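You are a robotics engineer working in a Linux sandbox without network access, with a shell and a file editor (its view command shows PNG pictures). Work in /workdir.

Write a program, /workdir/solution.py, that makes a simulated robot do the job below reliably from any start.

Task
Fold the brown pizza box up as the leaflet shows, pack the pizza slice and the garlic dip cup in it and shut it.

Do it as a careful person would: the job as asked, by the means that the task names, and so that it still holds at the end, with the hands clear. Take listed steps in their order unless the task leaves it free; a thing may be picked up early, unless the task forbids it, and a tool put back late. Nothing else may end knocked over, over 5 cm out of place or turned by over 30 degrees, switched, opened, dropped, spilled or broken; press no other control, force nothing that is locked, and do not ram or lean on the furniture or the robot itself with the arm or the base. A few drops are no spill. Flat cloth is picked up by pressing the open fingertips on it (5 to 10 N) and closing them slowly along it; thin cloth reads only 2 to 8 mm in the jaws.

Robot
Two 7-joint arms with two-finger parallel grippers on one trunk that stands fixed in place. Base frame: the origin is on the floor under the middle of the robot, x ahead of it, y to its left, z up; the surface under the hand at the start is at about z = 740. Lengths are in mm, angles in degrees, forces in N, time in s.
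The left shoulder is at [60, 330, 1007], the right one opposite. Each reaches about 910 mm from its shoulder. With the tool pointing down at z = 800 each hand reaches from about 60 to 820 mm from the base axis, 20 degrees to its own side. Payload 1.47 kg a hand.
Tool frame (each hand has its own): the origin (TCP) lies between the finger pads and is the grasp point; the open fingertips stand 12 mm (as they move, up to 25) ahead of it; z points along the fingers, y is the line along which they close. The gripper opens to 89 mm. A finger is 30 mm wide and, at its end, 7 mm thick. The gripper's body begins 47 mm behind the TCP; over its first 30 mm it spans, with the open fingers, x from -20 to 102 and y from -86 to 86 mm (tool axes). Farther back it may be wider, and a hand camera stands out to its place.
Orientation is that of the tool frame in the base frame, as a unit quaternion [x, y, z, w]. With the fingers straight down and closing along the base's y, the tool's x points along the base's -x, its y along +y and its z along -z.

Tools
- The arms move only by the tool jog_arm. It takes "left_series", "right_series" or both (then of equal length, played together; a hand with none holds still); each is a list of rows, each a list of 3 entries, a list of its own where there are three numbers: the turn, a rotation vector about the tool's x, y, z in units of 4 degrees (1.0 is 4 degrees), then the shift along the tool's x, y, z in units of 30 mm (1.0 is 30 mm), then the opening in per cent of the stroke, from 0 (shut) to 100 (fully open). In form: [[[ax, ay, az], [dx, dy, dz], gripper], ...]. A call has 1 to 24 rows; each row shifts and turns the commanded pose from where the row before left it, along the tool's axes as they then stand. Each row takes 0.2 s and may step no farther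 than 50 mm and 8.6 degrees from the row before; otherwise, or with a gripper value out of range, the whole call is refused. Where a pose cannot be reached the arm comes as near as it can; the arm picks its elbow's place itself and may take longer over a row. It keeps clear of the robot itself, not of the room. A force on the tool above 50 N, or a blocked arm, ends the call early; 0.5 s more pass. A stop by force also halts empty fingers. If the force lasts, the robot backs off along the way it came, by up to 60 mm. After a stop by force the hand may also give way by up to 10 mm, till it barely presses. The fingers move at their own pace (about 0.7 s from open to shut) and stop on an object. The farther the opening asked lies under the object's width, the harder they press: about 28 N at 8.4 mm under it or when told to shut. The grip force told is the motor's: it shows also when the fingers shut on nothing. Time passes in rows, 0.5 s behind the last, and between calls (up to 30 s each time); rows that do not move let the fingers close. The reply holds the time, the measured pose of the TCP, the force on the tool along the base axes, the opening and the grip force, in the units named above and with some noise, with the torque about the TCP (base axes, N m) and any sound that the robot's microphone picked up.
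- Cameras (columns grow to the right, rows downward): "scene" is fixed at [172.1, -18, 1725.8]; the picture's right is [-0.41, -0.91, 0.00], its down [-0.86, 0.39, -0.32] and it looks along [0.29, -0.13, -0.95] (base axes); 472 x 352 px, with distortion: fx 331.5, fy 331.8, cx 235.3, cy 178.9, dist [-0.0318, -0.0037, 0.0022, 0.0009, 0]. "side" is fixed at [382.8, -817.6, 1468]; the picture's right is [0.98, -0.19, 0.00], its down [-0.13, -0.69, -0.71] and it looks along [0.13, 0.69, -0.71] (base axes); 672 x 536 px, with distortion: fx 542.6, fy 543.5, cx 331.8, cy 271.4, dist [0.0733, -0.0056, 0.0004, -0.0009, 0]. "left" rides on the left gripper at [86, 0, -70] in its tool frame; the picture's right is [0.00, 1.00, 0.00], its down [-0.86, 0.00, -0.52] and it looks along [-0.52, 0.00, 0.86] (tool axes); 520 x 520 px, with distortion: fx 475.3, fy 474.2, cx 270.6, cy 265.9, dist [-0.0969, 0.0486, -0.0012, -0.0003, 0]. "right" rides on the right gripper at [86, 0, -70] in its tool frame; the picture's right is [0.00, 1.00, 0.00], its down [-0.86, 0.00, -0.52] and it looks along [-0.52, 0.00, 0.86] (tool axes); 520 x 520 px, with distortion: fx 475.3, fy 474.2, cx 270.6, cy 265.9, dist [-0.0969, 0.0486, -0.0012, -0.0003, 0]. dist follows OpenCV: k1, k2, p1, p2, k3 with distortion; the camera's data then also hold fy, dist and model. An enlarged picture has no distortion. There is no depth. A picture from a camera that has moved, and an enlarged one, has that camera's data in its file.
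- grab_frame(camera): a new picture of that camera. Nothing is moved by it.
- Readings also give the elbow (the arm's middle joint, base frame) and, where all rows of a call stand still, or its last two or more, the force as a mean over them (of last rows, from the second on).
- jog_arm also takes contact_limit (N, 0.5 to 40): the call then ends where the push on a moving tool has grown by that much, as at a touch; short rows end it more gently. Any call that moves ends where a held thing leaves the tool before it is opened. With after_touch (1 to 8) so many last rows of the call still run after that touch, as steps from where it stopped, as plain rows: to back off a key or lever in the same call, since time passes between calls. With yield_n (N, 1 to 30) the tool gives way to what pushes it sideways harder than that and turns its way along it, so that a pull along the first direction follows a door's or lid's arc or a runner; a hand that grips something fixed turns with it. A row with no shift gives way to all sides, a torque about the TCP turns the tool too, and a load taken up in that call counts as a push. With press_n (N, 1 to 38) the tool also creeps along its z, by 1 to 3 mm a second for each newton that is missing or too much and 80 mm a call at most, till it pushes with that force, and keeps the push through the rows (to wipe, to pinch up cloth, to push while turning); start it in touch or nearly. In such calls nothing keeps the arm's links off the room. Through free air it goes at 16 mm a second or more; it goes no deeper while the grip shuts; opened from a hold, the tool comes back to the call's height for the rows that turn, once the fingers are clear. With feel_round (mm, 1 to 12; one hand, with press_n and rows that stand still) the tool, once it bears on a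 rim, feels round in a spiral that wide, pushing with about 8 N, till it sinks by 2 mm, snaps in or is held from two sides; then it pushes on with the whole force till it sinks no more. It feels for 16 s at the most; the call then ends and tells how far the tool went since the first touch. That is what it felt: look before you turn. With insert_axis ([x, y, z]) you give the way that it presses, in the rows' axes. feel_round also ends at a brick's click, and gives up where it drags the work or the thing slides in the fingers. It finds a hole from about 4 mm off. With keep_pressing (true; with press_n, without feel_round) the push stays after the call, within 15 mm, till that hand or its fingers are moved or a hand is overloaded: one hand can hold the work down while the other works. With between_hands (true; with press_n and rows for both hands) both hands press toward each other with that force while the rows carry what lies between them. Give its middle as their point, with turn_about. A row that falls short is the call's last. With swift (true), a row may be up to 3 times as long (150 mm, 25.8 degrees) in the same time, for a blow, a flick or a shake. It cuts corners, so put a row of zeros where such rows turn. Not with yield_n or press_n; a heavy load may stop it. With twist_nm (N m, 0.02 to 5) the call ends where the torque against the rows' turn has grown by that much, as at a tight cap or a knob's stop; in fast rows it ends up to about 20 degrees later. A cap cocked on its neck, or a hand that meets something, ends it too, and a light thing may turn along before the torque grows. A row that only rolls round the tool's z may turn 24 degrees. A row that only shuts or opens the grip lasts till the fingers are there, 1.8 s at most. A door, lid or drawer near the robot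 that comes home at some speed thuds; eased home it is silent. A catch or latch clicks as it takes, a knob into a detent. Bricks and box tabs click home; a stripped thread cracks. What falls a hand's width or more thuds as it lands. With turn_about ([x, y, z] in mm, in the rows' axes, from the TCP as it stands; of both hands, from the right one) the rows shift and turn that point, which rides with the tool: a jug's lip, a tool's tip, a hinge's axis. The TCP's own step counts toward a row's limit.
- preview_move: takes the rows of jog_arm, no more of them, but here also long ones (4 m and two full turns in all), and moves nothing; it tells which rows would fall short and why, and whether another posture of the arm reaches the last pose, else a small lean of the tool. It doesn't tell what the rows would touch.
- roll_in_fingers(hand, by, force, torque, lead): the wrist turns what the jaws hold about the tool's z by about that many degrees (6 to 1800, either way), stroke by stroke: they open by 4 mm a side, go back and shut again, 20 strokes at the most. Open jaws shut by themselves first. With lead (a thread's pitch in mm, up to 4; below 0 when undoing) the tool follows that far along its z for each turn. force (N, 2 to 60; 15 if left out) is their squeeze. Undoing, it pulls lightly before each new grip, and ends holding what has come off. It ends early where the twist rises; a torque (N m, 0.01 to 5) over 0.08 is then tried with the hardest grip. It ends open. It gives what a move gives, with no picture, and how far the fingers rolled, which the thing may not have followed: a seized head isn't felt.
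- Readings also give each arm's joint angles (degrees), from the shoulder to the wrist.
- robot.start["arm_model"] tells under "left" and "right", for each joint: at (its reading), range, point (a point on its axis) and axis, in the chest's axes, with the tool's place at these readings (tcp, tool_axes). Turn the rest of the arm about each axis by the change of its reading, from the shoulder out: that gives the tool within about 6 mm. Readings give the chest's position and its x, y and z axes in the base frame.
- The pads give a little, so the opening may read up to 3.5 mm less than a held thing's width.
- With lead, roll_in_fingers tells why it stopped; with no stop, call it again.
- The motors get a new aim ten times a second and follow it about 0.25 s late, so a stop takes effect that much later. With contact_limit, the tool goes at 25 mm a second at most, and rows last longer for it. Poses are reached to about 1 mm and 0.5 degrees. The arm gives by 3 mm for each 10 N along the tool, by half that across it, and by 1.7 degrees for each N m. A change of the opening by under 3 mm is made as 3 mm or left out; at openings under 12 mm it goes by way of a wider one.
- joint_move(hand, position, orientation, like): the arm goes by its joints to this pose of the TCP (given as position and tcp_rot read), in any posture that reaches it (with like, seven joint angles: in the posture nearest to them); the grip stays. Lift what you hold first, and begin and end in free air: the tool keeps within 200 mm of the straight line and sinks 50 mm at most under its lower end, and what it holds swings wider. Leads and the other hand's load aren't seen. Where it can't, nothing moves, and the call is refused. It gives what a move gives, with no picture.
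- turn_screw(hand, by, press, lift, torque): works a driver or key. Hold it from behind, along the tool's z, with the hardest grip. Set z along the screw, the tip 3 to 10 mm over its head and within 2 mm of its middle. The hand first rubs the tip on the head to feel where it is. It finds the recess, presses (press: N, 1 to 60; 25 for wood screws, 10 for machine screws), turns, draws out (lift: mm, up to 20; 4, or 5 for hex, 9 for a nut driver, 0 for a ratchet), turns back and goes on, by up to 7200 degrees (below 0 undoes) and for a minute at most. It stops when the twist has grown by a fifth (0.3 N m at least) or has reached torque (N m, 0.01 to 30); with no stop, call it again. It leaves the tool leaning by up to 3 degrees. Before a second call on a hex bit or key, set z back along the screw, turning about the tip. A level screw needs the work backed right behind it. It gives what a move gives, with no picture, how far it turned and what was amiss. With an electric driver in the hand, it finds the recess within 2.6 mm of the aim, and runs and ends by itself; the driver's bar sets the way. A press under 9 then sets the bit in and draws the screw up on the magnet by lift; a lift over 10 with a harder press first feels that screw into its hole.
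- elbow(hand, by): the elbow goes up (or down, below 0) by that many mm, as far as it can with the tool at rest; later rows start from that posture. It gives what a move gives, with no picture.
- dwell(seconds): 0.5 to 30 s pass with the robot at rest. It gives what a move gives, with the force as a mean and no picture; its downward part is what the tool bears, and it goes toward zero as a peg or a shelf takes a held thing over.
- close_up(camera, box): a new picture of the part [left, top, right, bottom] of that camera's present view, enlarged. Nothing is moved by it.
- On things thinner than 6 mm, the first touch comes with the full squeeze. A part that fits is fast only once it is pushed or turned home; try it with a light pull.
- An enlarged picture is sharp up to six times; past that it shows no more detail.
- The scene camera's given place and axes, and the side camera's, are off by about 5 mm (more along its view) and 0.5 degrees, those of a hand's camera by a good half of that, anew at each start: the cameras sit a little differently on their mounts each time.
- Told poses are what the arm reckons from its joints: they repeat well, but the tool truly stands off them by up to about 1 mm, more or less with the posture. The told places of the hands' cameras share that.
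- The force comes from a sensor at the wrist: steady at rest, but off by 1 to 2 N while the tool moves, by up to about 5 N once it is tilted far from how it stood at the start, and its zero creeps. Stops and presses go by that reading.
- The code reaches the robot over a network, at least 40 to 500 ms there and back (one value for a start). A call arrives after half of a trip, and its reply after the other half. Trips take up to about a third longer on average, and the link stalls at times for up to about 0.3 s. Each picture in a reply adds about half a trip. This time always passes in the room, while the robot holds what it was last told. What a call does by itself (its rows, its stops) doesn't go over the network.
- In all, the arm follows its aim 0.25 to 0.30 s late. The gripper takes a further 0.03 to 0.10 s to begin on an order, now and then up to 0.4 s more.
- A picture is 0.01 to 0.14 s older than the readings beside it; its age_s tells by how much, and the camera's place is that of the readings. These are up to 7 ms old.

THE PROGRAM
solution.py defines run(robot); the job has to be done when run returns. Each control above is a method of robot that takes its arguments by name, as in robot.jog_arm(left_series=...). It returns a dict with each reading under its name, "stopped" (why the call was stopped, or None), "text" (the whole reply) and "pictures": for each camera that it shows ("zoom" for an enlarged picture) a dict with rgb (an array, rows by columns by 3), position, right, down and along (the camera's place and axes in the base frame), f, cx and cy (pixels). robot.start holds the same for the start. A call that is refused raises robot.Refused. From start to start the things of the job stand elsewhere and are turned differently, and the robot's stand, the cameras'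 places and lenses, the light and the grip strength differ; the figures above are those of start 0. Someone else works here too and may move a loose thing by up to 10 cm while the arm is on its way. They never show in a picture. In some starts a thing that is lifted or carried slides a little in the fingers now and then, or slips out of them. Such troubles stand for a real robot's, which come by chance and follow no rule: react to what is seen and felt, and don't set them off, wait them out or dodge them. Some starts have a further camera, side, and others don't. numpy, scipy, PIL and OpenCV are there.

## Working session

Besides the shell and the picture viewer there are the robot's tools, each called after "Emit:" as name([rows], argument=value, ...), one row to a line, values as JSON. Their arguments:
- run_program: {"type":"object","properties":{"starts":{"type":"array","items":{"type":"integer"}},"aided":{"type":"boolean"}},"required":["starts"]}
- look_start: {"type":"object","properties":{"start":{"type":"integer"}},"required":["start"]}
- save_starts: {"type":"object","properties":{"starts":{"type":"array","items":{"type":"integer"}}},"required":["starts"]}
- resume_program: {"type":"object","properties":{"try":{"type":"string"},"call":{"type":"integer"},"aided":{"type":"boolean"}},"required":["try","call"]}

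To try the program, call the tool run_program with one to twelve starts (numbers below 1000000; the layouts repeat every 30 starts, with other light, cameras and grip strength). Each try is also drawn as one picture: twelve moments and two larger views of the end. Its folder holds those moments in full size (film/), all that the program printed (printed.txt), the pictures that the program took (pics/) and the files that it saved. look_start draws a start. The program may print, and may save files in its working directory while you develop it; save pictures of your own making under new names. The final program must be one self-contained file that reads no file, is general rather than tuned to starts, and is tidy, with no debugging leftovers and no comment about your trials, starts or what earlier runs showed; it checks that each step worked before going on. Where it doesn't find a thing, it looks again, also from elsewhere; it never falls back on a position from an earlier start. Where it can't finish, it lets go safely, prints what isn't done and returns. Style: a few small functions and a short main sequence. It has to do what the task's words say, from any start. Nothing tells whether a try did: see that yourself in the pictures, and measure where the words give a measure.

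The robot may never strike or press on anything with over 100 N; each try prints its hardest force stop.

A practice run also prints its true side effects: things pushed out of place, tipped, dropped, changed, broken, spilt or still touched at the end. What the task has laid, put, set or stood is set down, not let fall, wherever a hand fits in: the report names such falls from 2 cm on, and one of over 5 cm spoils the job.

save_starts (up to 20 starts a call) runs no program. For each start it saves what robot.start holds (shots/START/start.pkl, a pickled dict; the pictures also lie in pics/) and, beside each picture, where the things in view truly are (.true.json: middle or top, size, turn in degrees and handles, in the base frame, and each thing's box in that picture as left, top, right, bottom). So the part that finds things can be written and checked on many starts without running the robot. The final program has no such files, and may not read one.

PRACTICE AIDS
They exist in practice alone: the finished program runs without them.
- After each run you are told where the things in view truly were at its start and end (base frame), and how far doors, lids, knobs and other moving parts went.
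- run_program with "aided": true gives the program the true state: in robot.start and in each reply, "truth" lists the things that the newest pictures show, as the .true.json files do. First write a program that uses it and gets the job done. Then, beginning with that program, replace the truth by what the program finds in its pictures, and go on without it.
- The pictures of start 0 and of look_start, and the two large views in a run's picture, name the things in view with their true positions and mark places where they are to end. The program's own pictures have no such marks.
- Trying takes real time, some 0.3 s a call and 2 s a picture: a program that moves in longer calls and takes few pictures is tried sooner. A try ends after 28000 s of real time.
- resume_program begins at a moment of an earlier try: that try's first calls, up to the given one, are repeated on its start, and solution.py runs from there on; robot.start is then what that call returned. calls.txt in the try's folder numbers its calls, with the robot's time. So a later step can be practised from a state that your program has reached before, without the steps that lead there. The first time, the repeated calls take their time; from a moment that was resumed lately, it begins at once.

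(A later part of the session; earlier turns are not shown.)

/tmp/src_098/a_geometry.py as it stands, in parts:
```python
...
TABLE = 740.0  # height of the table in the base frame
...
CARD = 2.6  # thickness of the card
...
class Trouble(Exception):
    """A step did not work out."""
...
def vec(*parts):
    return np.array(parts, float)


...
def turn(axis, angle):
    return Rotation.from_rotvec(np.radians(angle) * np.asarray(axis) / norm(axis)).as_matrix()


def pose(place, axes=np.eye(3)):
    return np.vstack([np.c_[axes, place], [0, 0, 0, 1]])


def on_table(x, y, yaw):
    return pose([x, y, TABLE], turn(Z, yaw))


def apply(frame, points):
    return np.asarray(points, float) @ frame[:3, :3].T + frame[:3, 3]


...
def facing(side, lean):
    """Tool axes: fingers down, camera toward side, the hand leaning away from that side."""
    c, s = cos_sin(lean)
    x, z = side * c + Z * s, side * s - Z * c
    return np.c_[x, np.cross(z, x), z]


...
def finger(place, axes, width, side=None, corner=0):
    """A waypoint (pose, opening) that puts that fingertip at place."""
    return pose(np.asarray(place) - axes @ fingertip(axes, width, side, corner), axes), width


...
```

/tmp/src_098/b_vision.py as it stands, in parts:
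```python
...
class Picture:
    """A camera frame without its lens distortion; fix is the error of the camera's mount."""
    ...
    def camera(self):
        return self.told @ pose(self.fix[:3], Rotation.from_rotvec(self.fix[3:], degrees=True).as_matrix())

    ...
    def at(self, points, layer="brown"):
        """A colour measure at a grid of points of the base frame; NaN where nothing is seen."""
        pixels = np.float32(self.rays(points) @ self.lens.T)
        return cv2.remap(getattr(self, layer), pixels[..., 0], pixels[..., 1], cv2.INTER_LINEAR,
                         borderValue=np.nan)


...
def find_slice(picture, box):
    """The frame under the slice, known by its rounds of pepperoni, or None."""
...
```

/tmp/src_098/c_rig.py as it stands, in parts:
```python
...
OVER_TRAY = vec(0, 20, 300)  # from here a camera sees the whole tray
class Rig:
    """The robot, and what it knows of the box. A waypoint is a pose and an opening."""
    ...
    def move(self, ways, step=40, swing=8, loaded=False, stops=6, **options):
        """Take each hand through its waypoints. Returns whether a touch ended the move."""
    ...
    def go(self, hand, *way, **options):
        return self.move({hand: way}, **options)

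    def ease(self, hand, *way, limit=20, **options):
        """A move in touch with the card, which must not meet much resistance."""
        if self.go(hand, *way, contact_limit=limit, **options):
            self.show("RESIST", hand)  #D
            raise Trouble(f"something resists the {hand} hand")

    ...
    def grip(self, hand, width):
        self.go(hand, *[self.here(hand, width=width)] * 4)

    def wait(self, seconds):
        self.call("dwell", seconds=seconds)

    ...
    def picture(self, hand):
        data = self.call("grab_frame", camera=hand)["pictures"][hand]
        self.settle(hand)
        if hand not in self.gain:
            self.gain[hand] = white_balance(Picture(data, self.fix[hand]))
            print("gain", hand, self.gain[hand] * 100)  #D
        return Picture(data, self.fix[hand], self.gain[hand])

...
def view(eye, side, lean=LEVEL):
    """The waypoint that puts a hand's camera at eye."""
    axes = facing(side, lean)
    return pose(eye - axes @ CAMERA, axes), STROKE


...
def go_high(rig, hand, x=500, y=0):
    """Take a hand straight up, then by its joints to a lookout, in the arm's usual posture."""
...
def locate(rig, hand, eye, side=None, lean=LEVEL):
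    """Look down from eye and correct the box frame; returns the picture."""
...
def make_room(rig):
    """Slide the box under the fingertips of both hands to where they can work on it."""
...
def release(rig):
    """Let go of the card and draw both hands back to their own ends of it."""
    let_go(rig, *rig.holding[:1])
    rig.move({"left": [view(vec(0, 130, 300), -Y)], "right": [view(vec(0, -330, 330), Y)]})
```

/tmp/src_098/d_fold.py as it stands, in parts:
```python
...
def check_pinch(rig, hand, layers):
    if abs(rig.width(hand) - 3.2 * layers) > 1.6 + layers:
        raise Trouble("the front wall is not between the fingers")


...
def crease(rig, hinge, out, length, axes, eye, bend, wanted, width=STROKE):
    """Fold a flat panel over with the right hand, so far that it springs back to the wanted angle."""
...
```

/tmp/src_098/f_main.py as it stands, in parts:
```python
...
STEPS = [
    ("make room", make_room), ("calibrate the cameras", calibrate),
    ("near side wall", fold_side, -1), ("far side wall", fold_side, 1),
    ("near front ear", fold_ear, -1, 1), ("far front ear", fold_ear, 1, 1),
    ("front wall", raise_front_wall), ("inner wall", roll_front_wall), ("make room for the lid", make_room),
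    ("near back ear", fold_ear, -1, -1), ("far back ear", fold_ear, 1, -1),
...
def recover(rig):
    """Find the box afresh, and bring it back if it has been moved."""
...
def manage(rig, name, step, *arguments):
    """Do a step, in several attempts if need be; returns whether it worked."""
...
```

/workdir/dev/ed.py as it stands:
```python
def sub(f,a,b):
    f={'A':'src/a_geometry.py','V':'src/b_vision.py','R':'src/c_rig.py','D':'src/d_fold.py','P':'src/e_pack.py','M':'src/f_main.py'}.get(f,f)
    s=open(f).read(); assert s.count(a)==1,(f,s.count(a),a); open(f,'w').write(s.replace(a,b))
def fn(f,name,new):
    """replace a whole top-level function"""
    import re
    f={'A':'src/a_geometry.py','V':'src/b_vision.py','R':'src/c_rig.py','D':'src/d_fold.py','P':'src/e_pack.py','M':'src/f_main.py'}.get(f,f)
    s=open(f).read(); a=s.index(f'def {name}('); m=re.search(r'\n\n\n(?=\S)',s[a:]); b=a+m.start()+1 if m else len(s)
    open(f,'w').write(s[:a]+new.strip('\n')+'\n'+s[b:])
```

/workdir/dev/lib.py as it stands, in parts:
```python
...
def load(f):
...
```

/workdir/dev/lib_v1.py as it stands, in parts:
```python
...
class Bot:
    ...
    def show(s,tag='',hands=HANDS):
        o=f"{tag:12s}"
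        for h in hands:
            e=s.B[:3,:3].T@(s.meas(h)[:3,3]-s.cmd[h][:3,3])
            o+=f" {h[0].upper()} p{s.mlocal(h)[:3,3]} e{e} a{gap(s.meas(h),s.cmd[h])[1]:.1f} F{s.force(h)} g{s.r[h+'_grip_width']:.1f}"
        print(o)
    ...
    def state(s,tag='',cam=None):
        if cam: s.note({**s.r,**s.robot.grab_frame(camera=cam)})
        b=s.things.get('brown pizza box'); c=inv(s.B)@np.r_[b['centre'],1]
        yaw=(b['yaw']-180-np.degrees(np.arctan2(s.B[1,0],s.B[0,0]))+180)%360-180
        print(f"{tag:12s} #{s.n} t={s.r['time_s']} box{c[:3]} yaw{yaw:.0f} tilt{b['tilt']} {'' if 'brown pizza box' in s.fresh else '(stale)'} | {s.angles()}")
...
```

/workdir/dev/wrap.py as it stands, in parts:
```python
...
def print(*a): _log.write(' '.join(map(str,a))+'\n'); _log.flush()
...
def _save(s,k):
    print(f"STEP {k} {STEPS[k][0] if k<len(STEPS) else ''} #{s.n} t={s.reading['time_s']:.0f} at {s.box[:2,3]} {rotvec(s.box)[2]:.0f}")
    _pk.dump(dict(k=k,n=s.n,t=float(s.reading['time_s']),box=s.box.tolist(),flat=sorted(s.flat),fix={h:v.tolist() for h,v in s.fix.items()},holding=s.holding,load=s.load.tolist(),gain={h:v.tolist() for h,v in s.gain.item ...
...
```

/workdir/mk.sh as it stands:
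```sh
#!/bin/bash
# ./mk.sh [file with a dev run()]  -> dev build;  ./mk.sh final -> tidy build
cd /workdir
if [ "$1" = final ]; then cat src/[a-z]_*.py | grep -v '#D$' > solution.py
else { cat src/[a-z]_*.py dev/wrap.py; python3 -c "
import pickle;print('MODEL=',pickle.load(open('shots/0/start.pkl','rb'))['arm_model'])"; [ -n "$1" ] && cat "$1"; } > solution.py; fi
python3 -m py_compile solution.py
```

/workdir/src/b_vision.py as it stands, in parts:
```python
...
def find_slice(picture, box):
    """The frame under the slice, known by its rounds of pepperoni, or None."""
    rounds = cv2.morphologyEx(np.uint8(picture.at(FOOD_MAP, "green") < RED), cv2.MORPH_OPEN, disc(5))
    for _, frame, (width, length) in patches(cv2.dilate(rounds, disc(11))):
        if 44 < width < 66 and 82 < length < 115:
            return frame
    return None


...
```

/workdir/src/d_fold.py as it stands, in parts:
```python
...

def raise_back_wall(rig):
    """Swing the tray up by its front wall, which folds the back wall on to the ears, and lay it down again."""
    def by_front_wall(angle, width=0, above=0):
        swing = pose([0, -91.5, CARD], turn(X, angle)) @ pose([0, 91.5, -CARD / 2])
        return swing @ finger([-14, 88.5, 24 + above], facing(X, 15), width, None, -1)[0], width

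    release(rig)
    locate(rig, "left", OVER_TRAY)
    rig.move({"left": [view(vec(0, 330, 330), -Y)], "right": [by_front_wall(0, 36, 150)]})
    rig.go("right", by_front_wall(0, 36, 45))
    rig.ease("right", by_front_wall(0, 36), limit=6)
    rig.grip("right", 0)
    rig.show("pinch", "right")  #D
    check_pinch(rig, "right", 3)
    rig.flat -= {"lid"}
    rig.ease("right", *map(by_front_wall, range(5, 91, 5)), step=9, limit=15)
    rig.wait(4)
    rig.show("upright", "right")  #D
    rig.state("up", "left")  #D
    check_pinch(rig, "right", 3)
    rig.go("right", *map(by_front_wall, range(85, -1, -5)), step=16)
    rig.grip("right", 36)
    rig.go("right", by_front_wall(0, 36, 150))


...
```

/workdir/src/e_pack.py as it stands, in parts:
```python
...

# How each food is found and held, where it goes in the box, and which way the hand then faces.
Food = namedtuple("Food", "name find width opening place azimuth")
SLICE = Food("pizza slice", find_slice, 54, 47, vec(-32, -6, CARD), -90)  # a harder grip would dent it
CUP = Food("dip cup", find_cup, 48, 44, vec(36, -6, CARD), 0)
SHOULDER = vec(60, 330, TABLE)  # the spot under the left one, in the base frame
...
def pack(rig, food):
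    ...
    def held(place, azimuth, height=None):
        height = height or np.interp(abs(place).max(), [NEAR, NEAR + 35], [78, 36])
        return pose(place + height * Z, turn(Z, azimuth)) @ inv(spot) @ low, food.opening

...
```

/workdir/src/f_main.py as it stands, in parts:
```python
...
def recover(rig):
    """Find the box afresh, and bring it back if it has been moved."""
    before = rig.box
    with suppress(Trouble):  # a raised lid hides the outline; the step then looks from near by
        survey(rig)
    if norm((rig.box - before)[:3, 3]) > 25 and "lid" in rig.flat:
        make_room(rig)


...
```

```bash
cd /workdir; python3 -c "
import cv2,numpy as np
n=['448_left','453_left','457_left','459_left','461_left','483_left','485_left','487_left','489_left','507_left','509_left','511_left']
im=[cv2.putText(cv2.resize(cv2.convertScaleAbs(cv2.imread(f'runs/099_start208/pics/{x}.png'),alpha=1.3),(330,330),interpolation=cv2.INTER_AREA),x,(4,16),0,.55,(0,255,255),1) for x in n]
cv2.imwrite('pics/m.png',np.vstack([np.hstack(im[k:k+4]) for k in range(0,12,4)]))"; sed -n 395,440p runs/099_start208/calls.txt | tr '\n' ';'
```

```text
395 824.8 s grab_frame;396 831.1 s jog_arm;397 831.5 s grab_frame;398 834.2 s jog_arm;399 836.2 s joint_move;400 838.7 s jog_arm;401 839.0 s grab_frame;402 840.4 s jog_arm;403 841.7 s joint_move;404 843.4 s jog_arm;405 843.8 s grab_frame;406 846.9 s jog_arm;407 847.3 s grab_frame;408 850.2 s jog_arm;409 850.5 s grab_frame;410 855.1 s jog_arm;411 857.3 s jog_arm;412 858.4 s jog_arm;413 859.7 s dwell;414 862.5 s jog_arm;415 865.6 s jog_arm;416 867.5 s jog_arm;417 870.2 s jog_arm;418 872.1 s jog_arm;419 874.0 s jog_arm;420 875.4 s jog_arm;421 876.7 s jog_arm;422 879.9 s joint_move;423 882.5 s jog_arm;424 883.6 s jog_arm;425 884.7 s joint_move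;426 886.4 s jog_arm;427 886.8 s grab_frame;428 887.4 s grab_frame;429 894.3 s jog_arm;430 894.6 s grab_frame;431 897.3 s jog_arm;432 897.6 s grab_frame;433 899.1 s jog_arm;434 899.5 s grab_frame;435 901.6 s jog_arm;436 902.0 s grab_frame;437 904.8 s jog_arm;438 906.7 s jog_arm;439 910.4 s jog_arm;440 912.0 s jog_arm;
```

View /workdir/pics/m.png

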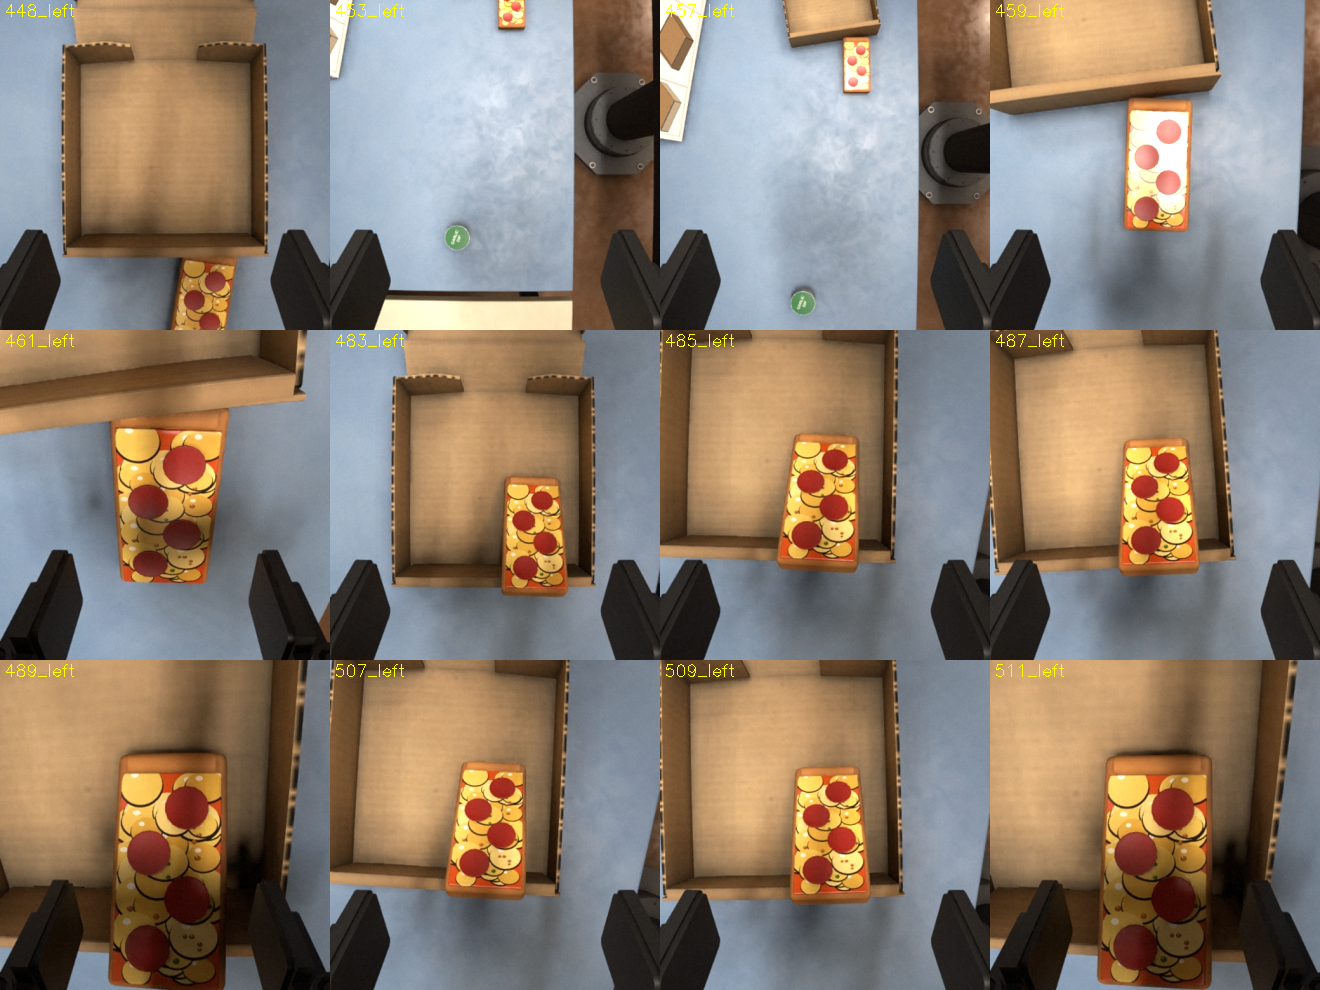

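```bash
cd /workdir; cat dev/ed.py; cat > dev/crust.py <<'E'
import glob,re,pickle,sys
exec(open('src/a_geometry.py').read()+open('src/b_vision.py').read())
np.set_printoptions(precision=2,suppress=True)
R=[]
for d in sorted(glob.glob('runs/0[6-9]*_start*')):
    try: log=open(d+'/log.txt').read()
    except: continue
    for k,n in enumerate(re.findall(r'food #(\d+) pizza slice',log)):
        try: g=pickle.load(open(f'{d}/g_{int(n):03d}.pkl','rb'))
        except: continue
        if 'gain' not in g or 'left' not in g['gain']: continue
        t=g['truth']; t=t.get('things',[]) if isinstance(t,dict) else t
        t=[x for x in t if x['name']=='pizza slice']
        if not t: continue
        t=t[0]
        p=Picture(dict(g['pic'],rgb=cv2.imread(f'{d}/g_{int(n):03d}.png')[:,:,::-1]),g['fix']['left'],g['gain']['left'])
        f=find_slice(p,g['box'])
        if f is None: continue
        e=apply(inv(f),t['centre'])
        ends=p.at(apply(f,[[(x,y,20) for y in range(-15,16,5)] for x in (-55,55)])).mean(1)
        s=np.clip(np.nan_to_num(15*(ends[1]-ends[0])),-5,5)
        h=p.camera()[2,3]-TABLE
        R.append((e[0],s,h,t['centre'][2],t['tilt']))
        if abs(e[0]-s)>2.6: print(d,n,'h%.0f'%h,'e',e,ends,'s%.1f'%s,t['tilt'])
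R=np.array(R); print(len(R))
for name,m in (('table close',(R[:,2]>220)&(R[:,3]<751)),('table low',(R[:,2]<220)&(R[:,3]<751)),('tray',(R[:,3]>751)&(R[:,4]<3))):
    print(name,m.sum(),'before',abs(R[m,0]).mean(),'after',abs(R[m,0]-R[m,1]).mean(),abs(R[m,0]-R[m,1]).max())
E
python3 dev/crust.py
```

```text
def sub(f,a,b):
    f={'A':'src/a_geometry.py','V':'src/b_vision.py','R':'src/c_rig.py','D':'src/d_fold.py','P':'src/e_pack.py','M':'src/f_main.py'}.get(f,f)
    s=open(f).read(); assert s.count(a)==1,(f,s.count(a),a); open(f,'w').write(s.replace(a,b))
def fn(f,name,new):
    """replace a whole top-level function"""
    import re
    f={'A':'src/a_geometry.py','V':'src/b_vision.py','R':'src/c_rig.py','D':'src/d_fold.py','P':'src/e_pack.py','M':'src/f_main.py'}.get(f,f)
    s=open(f).read(); a=s.index(f'def {name}('); m=re.search(r'\n\n\n(?=\S)',s[a:]); b=a+m.start()+1 if m else len(s)
    open(f,'w').write(s[:a]+new.strip('\n')+'\n'+s[b:])
runs/083_start107 401 h183 e [-121.73  -86.2    97.  ] [nan nan] s0.0 0
runs/087_start107 365 h145 e [-1.41  0.63 10.  ] [ 1.16 -0.16] s-5.0 0
runs/088_start44 342 h145 e [ 7.99  0.38 10.  ] [-0.1   1.09] s5.0 0
runs/089_start107 365 h147 e [-2.14  0.63 10.  ] [ 1.18 -0.15] s-5.0 0
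runs/089_start107 372 h236 e [-4.99  0.1  13.  ] [1.16 1.1 ] s-0.9 0
runs/089_start107 400 h237 e [-2.05  0.05 10.  ] [ 0.74 -0.12] s-5.0 0
runs/089_start107 410 h146 e [-2.    0.05 10.  ] [ 0.75 -0.14] s-5.0 0
runs/089_start107 440 h264 e [-8.04  0.55 41.  ] [ 1.15 -0.11] s-5.0 37
runs/089_start107 514 h263 e [-8.  0. 41.] [ 1.15 -0.11] s-5.0 37
runs/091_start175 367 h147 e [-1.68 -0.25 10.  ] [ 1.21 -0.16] s-5.0 0
runs/091_start179 395 h151 e [ 7.75 -1.66 10.  ] [-0.08  1.13] s5.0 0
runs/093_start175 367 h147 e [-1.14  0.3  10.  ] [ 1.19 -0.16] s-5.0 0
runs/093_start175 384 h261 e [-4.88  0.24 39.  ] [1.11  nan] s0.0 34
runs/093_start175 412 h260 e [-2.  0. 41.] [0.62 1.21] s5.0 32
runs/093_start175 414 h261 e [-3. -1. 41.] [0.62 1.22] s5.0 32
runs/094_start175 367 h146 e [-1.14  0.3  10.  ] [ 1.2  -0.16] s-5.0 0
runs/094_start175 378 h260 e [-1.  1. 41.] [0.62 1.21] s5.0 32
runs/094_start175 380 h259 e [-2.  0. 41.] [0.63 1.22] s5.0 32
runs/094_start175 408 h260 e [-3.04  0.05 37.  ] [0.68 1.21] s5.0 27
runs/094_start175 410 h261 e [-3.  0. 37.] [0.71 1.24] s5.0 27
runs/094_start175 434 h237 e [-20.  -1.  49.] [1.17 0.16] s-5.0 16
runs/096_start180 418 h145 e [-2.23  0.54 10.  ] [ 1.17 -0.14] s-5.0 0
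runs/096_start180 443 h145 e [-1.88 -0.69 10.  ] [ 1.16 -0.13] s-5.0 0
runs/096_start184 370 h148 e [ 8.03  0.19 10.  ] [-0.1   1.14] s5.0 0
runs/096_start186 338 h149 e [-2.22 -0.25 10.  ] [ 1.2  -0.17] s-5.0 0
runs/096_start188 464 h149 e [ 7.82  0.67 10.  ] [-0.05  1.22] s5.0 0
runs/096_start189 394 h144 e [-1.51 -0.65 10.  ] [ 1.16 -0.14] s-5.0 0
runs/096_start192 345 h147 e [ 1.94  0.49 10.  ] [-0.14  1.14] s5.0 0
runs/096_start192 371 h147 e [ 2.18  0.73 10.  ] [-0.16  1.15] s5.0 0
153
table close 44 before 4.452310197867995 after 0.657617447039351 2.9502072122797918
table low 31 before 4.21469219408878 after 2.539403303712182 3.8641064424015212
tray 57 before 6.634771244856566 after 2.761055223311824 121.73203004815394
```

```bash
cd /workdir; python3 - <<'E'
exec(open('dev/ed.py').read())
sub('V','''        if 44 < width < 66 and 82 < length < 115:
            return frame
''','''        if 44 < width < 66 and 82 < length < 115:  # the crust, at the browner end, reaches beyond the topping
            ends = picture.at(apply(frame, [[(x, y, 20) for y in range(-15, 16, 5)] for x in (-55, 55)])).mean(1)
            return frame @ pose(np.clip(15 * np.nan_to_num(ends[1] - ends[0]), -5, 5) * X)
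''')
sub('P','''# How each food is found and held, where it goes in the box, and which way the hand then faces.
Food = namedtuple("Food", "name find width opening place azimuth")
SLICE = Food("pizza slice", find_slice, 54, 47, vec(-32, -6, CARD), -90)  # a harder grip would dent it
CUP = Food("dip cup", find_cup, 48, 44, vec(36, -6, CARD), 0)''','''# How each food is found and held, how high it crosses a wall, where it goes, and which way the hand then faces.
Food = namedtuple("Food", "name find width opening lift place azimuth")
SLICE = Food("pizza slice", find_slice, 54, 47, 92, vec(-32, -6, CARD), -90)  # a harder grip would dent it
CUP = Food("dip cup", find_cup, 48, 44, 78, vec(36, -6, CARD), 0)''')
sub('P','[78, 36])','[food.lift, 36])')
fn('D','raise_back_wall','''
def by_front_wall(angle=0, width=0, above=0):
    """The waypoint that holds the tray by its front wall, swung up by angle about its back crease."""
    swing = pose([0, -91.5, CARD], turn(X, angle)) @ pose([0, 91.5, -CARD / 2])
    return swing @ finger([-14, 88.5, 24 + above], facing(X, 15), width, None, -1)[0], width


def take_tray(rig):
    """Pinch the front wall with the right hand."""
    release(rig)
    locate(rig, "left", OVER_TRAY)
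    rig.move({"left": [view(vec(0, 330, 330), -Y)], "right": [by_front_wall(0, 36, 150)]})
    rig.go("right", by_front_wall(0, 36, 45))
    rig.ease("right", by_front_wall(0, 36), limit=6)
    rig.grip("right", 0)
    rig.show("pinch", "right")  #D
    check_pinch(rig, "right", 3)


def leave_tray(rig):
    rig.grip("right", 36)
    rig.go("right", by_front_wall(0, 36, 150))


def tow(rig, goal):
    """Draw the box by its front wall to another frame."""
    take_tray(rig)
    rig.box = goal
    rig.ease("right", by_front_wall(), step=10, swing=3, limit=15)
    leave_tray(rig)
    release(rig)
    rig.state("towed", "left")  #D


def raise_back_wall(rig):
    """Swing the tray up by its front wall, which folds the back wall on to the ears, and lay it down again."""
    take_tray(rig)
    rig.flat -= {"lid"}
    rig.ease("right", *map(by_front_wall, range(5, 91, 5)), step=9, limit=15)
    rig.wait(4)
    rig.show("upright", "right")  #D
    rig.state("up", "left")  #D
    check_pinch(rig, "right", 3)
    rig.go("right", *map(by_front_wall, range(85, -1, -5)), step=16)
    leave_tray(rig)
''')
sub('M','''    if norm((rig.box - before)[:3, 3]) > 25 and "lid" in rig.flat:
        make_room(rig)
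''','''    moved = norm((rig.box - before)[:3, 3])
    if moved > 25 and "lid" in rig.flat:
        make_room(rig)
    elif moved > 50:
        tow(rig, before)
''')
E
cat > dev/t9.py <<'E'
def run(robot):
    rig=Rig(robot); rig.box=on_table(522,-125,1); rig.flat={'base'}; rig.n=383
    rig.gain={}
    go_high(rig,'left'); rig.picture('left'); go_high(rig,'right'); rig.picture('right')
    try:
        recover(rig)
        for k in range(15,len(STEPS)):
            _save(rig,k)
            if not manage(rig,*STEPS[k]): print('FAILED',k); return
        _save(rig,k+1)
    except Exception: print(_tb.format_exc())
E
./mk.sh dev/t9.py
```

```text
(no output)
```

Emit:
resume_program(try="099_start208", call=383, aided=true)

```text
start 208: the program ran to its end; ended at 832 s after 17 calls; force stops 0; side effects: none; picture: runs/102_start208/film.png
truly, at the start (base frame, mm): brown pizza box middle [488.0, 40.0, 741.0], turned 175.0 degrees; pizza slice middle [776.0, 80.0, 750.0], turned -74.0 degrees; brown pizza box inside top [488.0, 39.0, 743.0], turned 175.0 degrees; garlic dip cup middle [593.0, 333.0, 752.0], turned -110.0 degrees; brown pizza box inner wall middle [505.0, 210.0, 741.0], turned to 0.0 degrees (shut 90.0, open 0.0); brown pizza box wall top middle [502.0, 183.0, 741.0], turned to -0.0 degrees (shut 90.0, open 0.0); brown pizza box front wall middle [499.0, 155.0, 741.0], turned to -0.0 degrees (shut 90.0, open 0.0); brown pizza box back wall middle [478.0, -75.0, 741.0], turned to -0.0 degrees (shut 90.0, open 0.0); brown pizza box left back ear middle [588.0, -85.0, 741.0], turned to 0.0 degrees (shut 90.0, open 0.0); brown pizza box left front ear middle [610.0, 147.0, 741.0], turned to -0.0 degrees (shut 90.0, open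 0.0); brown pizza box lid middle [467.0, -185.0, 741.0], turned to 0.0 degrees (shut 90.0, open 0.0); brown pizza box right front ear middle [390.0, 168.0, 741.0], turned to -0.0 degrees (shut 90.0, open 0.0); brown pizza box left lid wing middle [567.0, -198.0, 741.0], turned to 0.0 degrees (shut 90.0, open 0.0); brown pizza box right back ear middle [368.0, -64.0, 741.0], turned to 0.0 degrees (shut 90.0, open 0.0); brown pizza box left side middle [599.0, 30.0, 741.0], turned to 0.0 degrees (shut 90.0, open 0.0); brown pizza box right lid wing middle [367.0, -179.0, 741.0], turned to 0.0 degrees (shut 90.0, open 0.0)
truly, at the end (base frame, mm): brown pizza box middle [547.0, -282.0, 742.0], turned -171.0 degrees; pizza slice middle [488.0, -138.0, 750.0], turned -179.0 degrees; brown pizza box inside top [547.0, -284.0, 743.0], turned -171.0 degrees; garlic dip cup middle [593.0, 333.0, 752.0], turned -110.0 degrees; brown pizza box lid flap middle [592.0, -560.0, 870.0], turned to 68.9 degrees (shut 90.0, open 0.0); brown pizza box right lid wing middle [500.0, -495.0, 826.0], turned to 94.4 degrees (shut 90.0, open 0.0); brown pizza box lid middle [580.0, -488.0, 808.0], turned to -1.6 degrees (shut 90.0, open 0.0); brown pizza box left lid wing middle [659.0, -469.0, 826.0], turned to 93.6 degrees (shut 90.0, open 0.0); brown pizza box wall top middle [532.0, -195.0, 790.0], turned to 81.3 degrees (shut 90.0, open 0.0); brown pizza box front wall middle [532.0, -191.0, 766.0], turned to 89.5 degrees (shut 90.0, open 0.0); brown pizza box back wall middle [565.0, -393.0, 754.0], turned to 30.7 degrees (shut 90.0, open 0.0); brown pizza box right back ear middle [503.0, -380.0, 765.0], turned to 86.4 degrees (shut 90.0, open 0.0); brown pizza box left back ear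 middle [620.0, -361.0, 765.0], turned to 85.9 degrees (shut 90.0, open 0.0); brown pizza box left side middle [632.0, -268.0, 766.0], turned to 90.4 degrees (shut 90.0, open 0.0); brown pizza box right side middle [462.0, -296.0, 766.0], turned to 90.9 degrees (shut 90.0, open 0.0)
truly, parts that move: brown pizza box inner wall turns from 90 (shut) to 0 (open) degrees: 0 at the start, 0 to 97.8 on the way, 97.8 at the end; brown pizza box wall top turns from 90 (shut) to 0 (open) degrees: -0 at the start, -0 to 81.3 on the way, 81.3 at the end; brown pizza box front wall turns from 90 (shut) to 0 (open) degrees: -0 at the start, -0 to 89.5 on the way, 89.5 at the end; brown pizza box back wall turns from 90 (shut) to 0 (open) degrees: -0 at the start, -0 to 30.7 on the way, 30.7 at the end; brown pizza box left back ear turns from 90 (shut) to 0 (open) degrees: 0 at the start, 0 to 85.9 on the way, 85.9 at the end; brown pizza box left front ear turns from 90 (shut) to 0 (open) degrees: -0 at the start, -0 to -0 on the way, -0 at the end; brown pizza box lid turns from 90 (shut) to 0 (open) degrees: 0 at the start, -1.6 to 0 on the way, -1.6 at the end; brown pizza box right front ear turns from 90 (shut) to 0 (open) degrees: -0 at the start, -0 to -0 on the way, -0 at the end
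```

```bash
cd /workdir; cat runs/102_start208/log.txt
```

```text
gain left [68.6 67.1 67.4]
gain right [75.5 72.1 70.7]
survey 35  #399 t=827 box[ 0.8 -2.2] yaw0.2 | Rw=94 fl=69
   >> right hand out of reach, approached as far as the arm can: row 9 (row 9: the arm is stretched; short by 17.0 mm and 0.0 degrees)
Traceback (most recent call last):
  File "solution.py", line 1249, in run
    recover(rig)
    ~~~~~~~^^^^^
  File "solution.py", line 1154, in recover
    tow(rig, before)
    ~~~^^^^^^^^^^^^^
  File "solution.py", line 907, in tow
    take_tray(rig)
    ~~~~~~~~~^^^^^
  File "solution.py", line 890, in take_tray
    release(rig)
    ~~~~~~~^^^^^
  File "solution.py", line 640, in release
    rig.move({"left": [view(vec(0, 130, 300), -Y)], "right": [view(vec(0, -330, 330), Y)]})
    ~~~~~~~~^^^^^^^^^^^^^^^^^^^^^^^^^^^^^^^^^^^^^^^^^^^^^^^^^^^^^^^^^^^^^^^^^^^^^^^^^^^^^^^
  File "solution.py", line 394, in move
    stopped, done = self.jog({hand: (leg + leg[-1:] * rows)[row:min(row + 24, rows)]
                    ~~~~~~~~^^^^^^^^^^^^^^^^^^^^^^^^^^^^^^^^^^^^^^^^^^^^^^^^^^^^^^^^
  File "solution.py", line 423, in jog
    raise Trouble(f"the {hand} arm does not reach")
<run_path>.Trouble: the left arm does not reach
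```

```bash
cd /workdir; python3 - <<'E'
exec(open('dev/ed.py').read())
sub('D','''    """Pinch the front wall with the right hand."""
    release(rig)
    locate(rig, "left", OVER_TRAY)
    rig.move(''','''    """Pinch the front wall with the right hand."""
    rig.move(''')
sub('D','''lay it down again."""
    take_tray(rig)''','''lay it down again."""
    release(rig)
    locate(rig, "left", OVER_TRAY)
    take_tray(rig)''')
sub('R','''raise Trouble(f"the {hand} arm does not reach")''','''raise Trouble("an arm does not reach")''')
E
./mk.sh dev/t9.py
```

```text
(no output)
```

Emit:
resume_program(try="099_start208", call=383, aided=true)

```text
start 208: the program ran to its end; ended at 1002 s after 97 calls; force stops 0; side effects: none; picture: runs/103_start208/film.png
truly, at the start (base frame, mm): brown pizza box middle [488.0, 40.0, 741.0], turned 175.0 degrees; pizza slice middle [776.0, 80.0, 750.0], turned -74.0 degrees; brown pizza box inside top [488.0, 39.0, 743.0], turned 175.0 degrees; garlic dip cup middle [593.0, 333.0, 752.0], turned -110.0 degrees; brown pizza box inner wall middle [505.0, 210.0, 741.0], turned to 0.0 degrees (shut 90.0, open 0.0); brown pizza box wall top middle [502.0, 183.0, 741.0], turned to -0.0 degrees (shut 90.0, open 0.0); brown pizza box front wall middle [499.0, 155.0, 741.0], turned to -0.0 degrees (shut 90.0, open 0.0); brown pizza box back wall middle [478.0, -75.0, 741.0], turned to -0.0 degrees (shut 90.0, open 0.0); brown pizza box left back ear middle [588.0, -85.0, 741.0], turned to 0.0 degrees (shut 90.0, open 0.0); brown pizza box left front ear middle [610.0, 147.0, 741.0], turned to -0.0 degrees (shut 90.0, open 0.0); brown pizza box lid middle [467.0, -185.0, 741.0], turned to 0.0 degrees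 (shut 90.0, open 0.0); brown pizza box right front ear middle [390.0, 168.0, 741.0], turned to -0.0 degrees (shut 90.0, open 0.0); brown pizza box left lid wing middle [567.0, -198.0, 741.0], turned to 0.0 degrees (shut 90.0, open 0.0); brown pizza box right back ear middle [368.0, -64.0, 741.0], turned to 0.0 degrees (shut 90.0, open 0.0); brown pizza box left side middle [599.0, 30.0, 741.0], turned to 0.0 degrees (shut 90.0, open 0.0); brown pizza box right lid wing middle [367.0, -179.0, 741.0], turned to 0.0 degrees (shut 90.0, open 0.0)
truly, at the end (base frame, mm): brown pizza box middle [523.0, -123.0, 741.0], turned -179.0 degrees; pizza slice middle [491.0, -130.0, 753.0], turned -179.0 degrees; brown pizza box inside top [523.0, -125.0, 743.0], turned -179.0 degrees; garlic dip cup middle [563.0, -126.0, 755.0], turned -94.0 degrees; brown pizza box wall top middle [521.0, -34.0, 790.0], turned to 82.1 degrees (shut 90.0, open 0.0); brown pizza box front wall middle [520.0, -31.0, 766.0], turned to 89.5 degrees (shut 90.0, open 0.0); brown pizza box inner wall middle [521.0, -38.0, 767.0], turned to 96.9 degrees (shut 90.0, open 0.0); brown pizza box lid flap middle [521.0, -43.0, 763.0], turned to 85.1 degrees (shut 90.0, open 0.0); brown pizza box lid middle [523.0, -130.0, 786.0], turned to 94.6 degrees (shut 90.0, open 0.0); brown pizza box right side middle [436.0, -125.0, 766.0], turned to 90.9 degrees (shut 90.0, open 0.0); brown pizza box right lid wing middle [442.0, -129.0, 767.0], turned to 94.3 degrees (shut 90.0, open 0.0); brown pizza box left side middle [609.0, -121.0, 766.0], turned to 90.3 degrees (shut 90.0, open 0.0); brown pizza box left lid wing middle [603.0, -126.0, 767.0], turned to 93.5 degrees (shut 90.0, open 0.0); brown pizza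 box back wall middle [525.0, -215.0, 766.0], turned to 87.5 degrees (shut 90.0, open 0.0); brown pizza box right back ear middle [465.0, -213.0, 765.0], turned to 89.5 degrees (shut 90.0, open 0.0); brown pizza box left back ear middle [584.0, -210.0, 765.0], turned to 89.4 degrees (shut 90.0, open 0.0)
truly, parts that move: brown pizza box inner wall turns from 90 (shut) to 0 (open) degrees: 0 at the start, 0 to 98.6 on the way, 96.9 at the end; brown pizza box wall top turns from 90 (shut) to 0 (open) degrees: -0 at the start, -0 to 82.1 on the way, 82.1 at the end; brown pizza box front wall turns from 90 (shut) to 0 (open) degrees: -0 at the start, -0 to 89.9 on the way, 89.5 at the end; brown pizza box back wall turns from 90 (shut) to 0 (open) degrees: -0 at the start, -0 to 90.5 on the way, 87.5 at the end; brown pizza box left back ear turns from 90 (shut) to 0 (open) degrees: 0 at the start, 0 to 90.1 on the way, 89.4 at the end; brown pizza box left front ear turns from 90 (shut) to 0 (open) degrees: -0 at the start, -0 to -0 on the way, -0 at the end; brown pizza box lid turns from 90 (shut) to 0 (open) degrees: 0 at the start, -1.6 to 94.7 on the way, 94.6 at the end; brown pizza box right front ear turns from 90 (shut) to 0 (open) degrees: -0 at the start, -0 to -0 on the way, -0 at the end
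```

```bash
cd /workdir; cut -c1-170 runs/103_start208/log.txt
```

```text
gain left [69.  67.3 67.6]
gain right [75.  71.4 69.9]
survey 35  #399 t=827 box[ 0.7 -2. ] yaw0.1 | Rw=94 fl=69
pinch      R p[-5.9 87.9 52.8] e[-0.1 -0.6  0.2] F[ 1.1 -0.4  0.6] g9.5 | Rs=91 Ls=90 fw=90 wt=82 iw=99 Rbe=86 Lbe=86 bw=31 lid=-2 Rw=94 Lw=94
towed      #408 t=853 box[ 1. -1.] yaw0.0 | Rs=91 Ls=90 fw=90 wt=82 iw=97 Rbe=86 Lbe=86 bw=31 lid=-2 Rw=94 Lw=94 fl=69
STEP 15 pack the slice #408 t=853 at [ 522. -125.] 1
locate 39  #410 t=855 box[ 0.6 -2.6] yaw-0.1 | Rs=91 Ls=90 fw=90 wt=82 iw=97 Rbe=86 Lbe=86 bw=31 lid=-2 Rw=94 Lw=94 fl=69
food #416 pizza slice  true(box)[-45.6 146.3  10. ] yaw90 tilt0 err[2.2 3.1] 1.7
food #418 pizza slice  true(box)[-45.6 146.3  10. ] yaw90 tilt0 err[2.2 1.1] 1.9
grip 2.9   L p[-43.  149.5  29. ] e[0.3 0.2 2.2] F[-0.1 -0.5  2.9] g47.3 | Rs=91 Ls=90 fw=90 wt=82 iw=97 Rbe=86 Lbe=86 bw=31 lid=-2 Rw=94 Lw=94 fl=69
over 3.2   L p[-32.   -5.7  47.3] e[0.  0.3 1.9] F[0.2 0.6 0.1] g46.9 | Rs=91 Ls=90 fw=90 wt=82 iw=97 Rbe=86 Lbe=86 bw=31 lid=-2 Rw=94 Lw=94 fl=69
down 2.9   L p[-31.5  -5.3  32.1] e[0.5 0.7 2.7] F[0.4 0.3 1.9] g46.9 | Rs=91 Ls=90 fw=90 wt=82 iw=97 Rbe=86 Lbe=86 bw=31 lid=-2 Rw=94 Lw=94 fl=69
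locate 55  #427 t=889 box[ 0.5 -2.3] yaw-0.1 | Rs=91 Ls=90 fw=90 wt=82 iw=97 Rbe=86 Lbe=86 bw=31 lid=-2 Rw=94 Lw=94 fl=69
food #427 pizza slice  true(box)[-31.6  -7.7  13. ] yaw90 tilt0 err[3.2 3.1] 1.9
STEP 16 pack the cup #427 t=889 at [ 522.4 -123.7] 1
locate 55  #429 t=891 box[ 0.3 -2.4] yaw-0.1 | Rs=91 Ls=90 fw=90 wt=82 iw=97 Rbe=86 Lbe=86 bw=31 lid=-2 Rw=94 Lw=94 fl=69
food #435 dip cup  true(box)[ 79.4 455.1  12. ] yaw159 tilt0 err[-3.  4.] 20.0
food #437 dip cup  true(box)[ 79.4 455.1  12. ] yaw159 tilt0 err[-3.  4.] 20.0
food #439 dip cup - true(box)[ 79.4 455.1  12. ] yaw159 tilt0
grip 18.3  L p[ 76.7 459.9  29.5] e[0.2 0.7 1.5] F[0.7 0.9 2.3] g47.6 | Rs=91 Ls=90 fw=90 wt=82 iw=97 Rbe=86 Lbe=86 bw=31 lid=-2 Rw=94 Lw=94 fl=69
over 17.5  L p[36.5 -6.  48. ] e[ 0.5 -0.   1.4] F[0.  0.5 0.1] g47.3 | Rs=91 Ls=90 fw=90 wt=82 iw=97 Rbe=86 Lbe=86 bw=31 lid=-2 Rw=94 Lw=94 fl=69
down 18.0  L p[36.8 -5.7 32.5] e[0.8 0.3 1.9] F[-0.1  1.1  2. ] g47.3 | Rs=91 Ls=90 fw=90 wt=82 iw=97 Rbe=86 Lbe=86 bw=31 lid=-2 Rw=94 Lw=94 fl=69
locate 55  #448 t=930 box[ 0.6 -2. ] yaw-0.2 | Rs=91 Ls=90 fw=90 wt=82 iw=97 Rbe=86 Lbe=86 bw=31 lid=-2 Rw=94 Lw=94 fl=69
food #448 dip cup  true(box)[41.5 -5.8 15. ] yaw175 tilt0 err[2. 5.] -86.0
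STEP 17 shut the lid #448 t=930 at [ 522.4 -124. ] 1
locate 55  #450 t=932 box[ 0.4 -2.3] yaw-0.2 | Rs=91 Ls=90 fw=90 wt=82 iw=97 Rbe=86 Lbe=86 bw=31 lid=-2 Rw=94 Lw=94 fl=69
90         L p[ -0.6 120.2  45.6] e[-0.6 -0.7  0.6] F[-0.2  0.6  0.4] g50.3 R p[   0.1 -139.4  209.6] e[ 0.1 -1.2  0.1] F[ 1.  -0.6  0.5] g50.0 | Rs=91 Ls=90 fw=90 wt=82 
70         L p[ -0.8 120.9  45.7] e[-0.8 -0.   0.7] F[-0.1  2.6  0.2] g50.3 R p[  0.5 -65.3  91.5] e[ 0.5 -1.9  1.5] F[ 1.3 -0.7  3.3] g50.0 | Rs=91 Ls=90 fw=90 wt=82 iw=
tuck       L p[-0.2 92.8 98.3] e[-0.2  0.3  0.5] F[0.1 3.  1. ] g50.3 R p[  0.6 -65.7  91.2] e[ 0.6 -2.3  1.2] F[ 0.9 -2.5  1.9] g50.0 | Rs=91 Ls=90 fw=90 wt=82 iw=97 Rbe
lower79    L p[-0.3 96.5 85.9] e[-0.3  0.3  0.4] F[ 0.4  3.  -0.4] g50.3 R p[  1.1 -61.2  88.4] e[ 1.1 -1.2  3.5] F[ 0.2 -2.5  7.4] g50.3 | Rs=91 Ls=90 fw=90 wt=82 iw=97 
lower83    L p[-0.3 99.4 77.2] e[-0.3 -0.1  0.4] F[-0.2  2.5 -0.9] g50.3 R p[  1.1 -59.7  86.6] e[ 1.1 -1.1  4.1] F[ 0.4 -1.9  8.4] g50.3 | Rs=91 Ls=90 fw=90 wt=82 iw=97 
lower86    L p[ -0.1 102.4  75. ] e[-0.1  0.3  0.2] F[ 0.3  2.9 -1.2] g50.3 R p[  1.4 -58.7  85.6] e[ 1.4 -1.   5. ] F[-0.2 -2.5 10.3] g50.3 | Rs=91 Ls=90 fw=90 wt=82 iw=
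lower88    L p[ -0.8 103.8  74. ] e[-0.8 -0.3  0.3] F[ 0.3  3.1 -1.4] g50.3 R p[  1.3 -58.6  84.1] e[ 1.3 -1.5  4.8] F[ 0.1 -2.6 10.3] g50.3 | Rs=91 Ls=90 fw=90 wt=82 iw=
out        L p[  0.3  66.1 112.7] e[ 0.3 -0.9  1.5] F[0.3 0.8 0.6] g50.3 R p[  0.5 -58.5  80.4] e[ 0.5 -1.4  1.1] F[ 1.  -0.6  2.7] g50.0 | Rs=91 Ls=90 fw=90 wt=82 iw=97 
lower88    L p[-0.2 68.5 90.4] e[-0.2 -0.2  1. ] F[-0.1  0.8  0.3] g50.3 R p[  0.6 -58.9  80.4] e[ 0.6 -1.8  1.1] F[ 0.7 -0.9  2.3] g50.0 | Rs=91 Ls=90 fw=90 wt=82 iw=97 
lower92    L p[-0.4 68.5 79.6] e[-0.4 -0.7  1.4] F[0.1 0.3 0. ] g50.3 R p[  0.7 -57.3  77.9] e[ 0.7 -1.2  1.3] F[ 0.3 -1.3  3.1] g50.0 | Rs=91 Ls=90 fw=90 wt=82 iw=97 Rbe
top 43.8   L p[ 0.1 68.3 72.1] e[-0.7  0.1  1.1] F[1.5 0.3 4.2] g50.0 R p[  0.7 -56.9  77.1] e[ 0.7 -0.8  0.5] F[ 1.2 -0.3  0.3] g50.0 | Rs=91 Ls=90 fw=90 wt=82 iw=97 Rbe
locate 55  #477 t=995 box[ 0.7 -2.3] yaw-0.3 | Rs=91 Ls=90 fw=90 wt=82 iw=97 Rbe=90 Lbe=89 bw=88 lid=95 Rw=94 Lw=94 fl=85
end        #478 t=998 box[ 0.7 -2.3] yaw-0.3 | Rs=91 Ls=90 fw=90 wt=82 iw=97 Rbe=90 Lbe=89 bw=88 lid=95 Rw=94 Lw=94 fl=85
STEP 18  #480 t=1002 at [ 522.3 -120.7] 1
```

```bash
cd /workdir; ./mk.sh final; cp solution.py /tmp/solution_104.py; rm -rf /tmp/src_104; cp -r src /tmp/src_104; wc -l solution.py; awk 'length>120' solution.py | wc -l; python3 -m pyflakes solution.py 2>&1 | head
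```

```text
1129 solution.py
0
python3.13: No module named pyflakes
```

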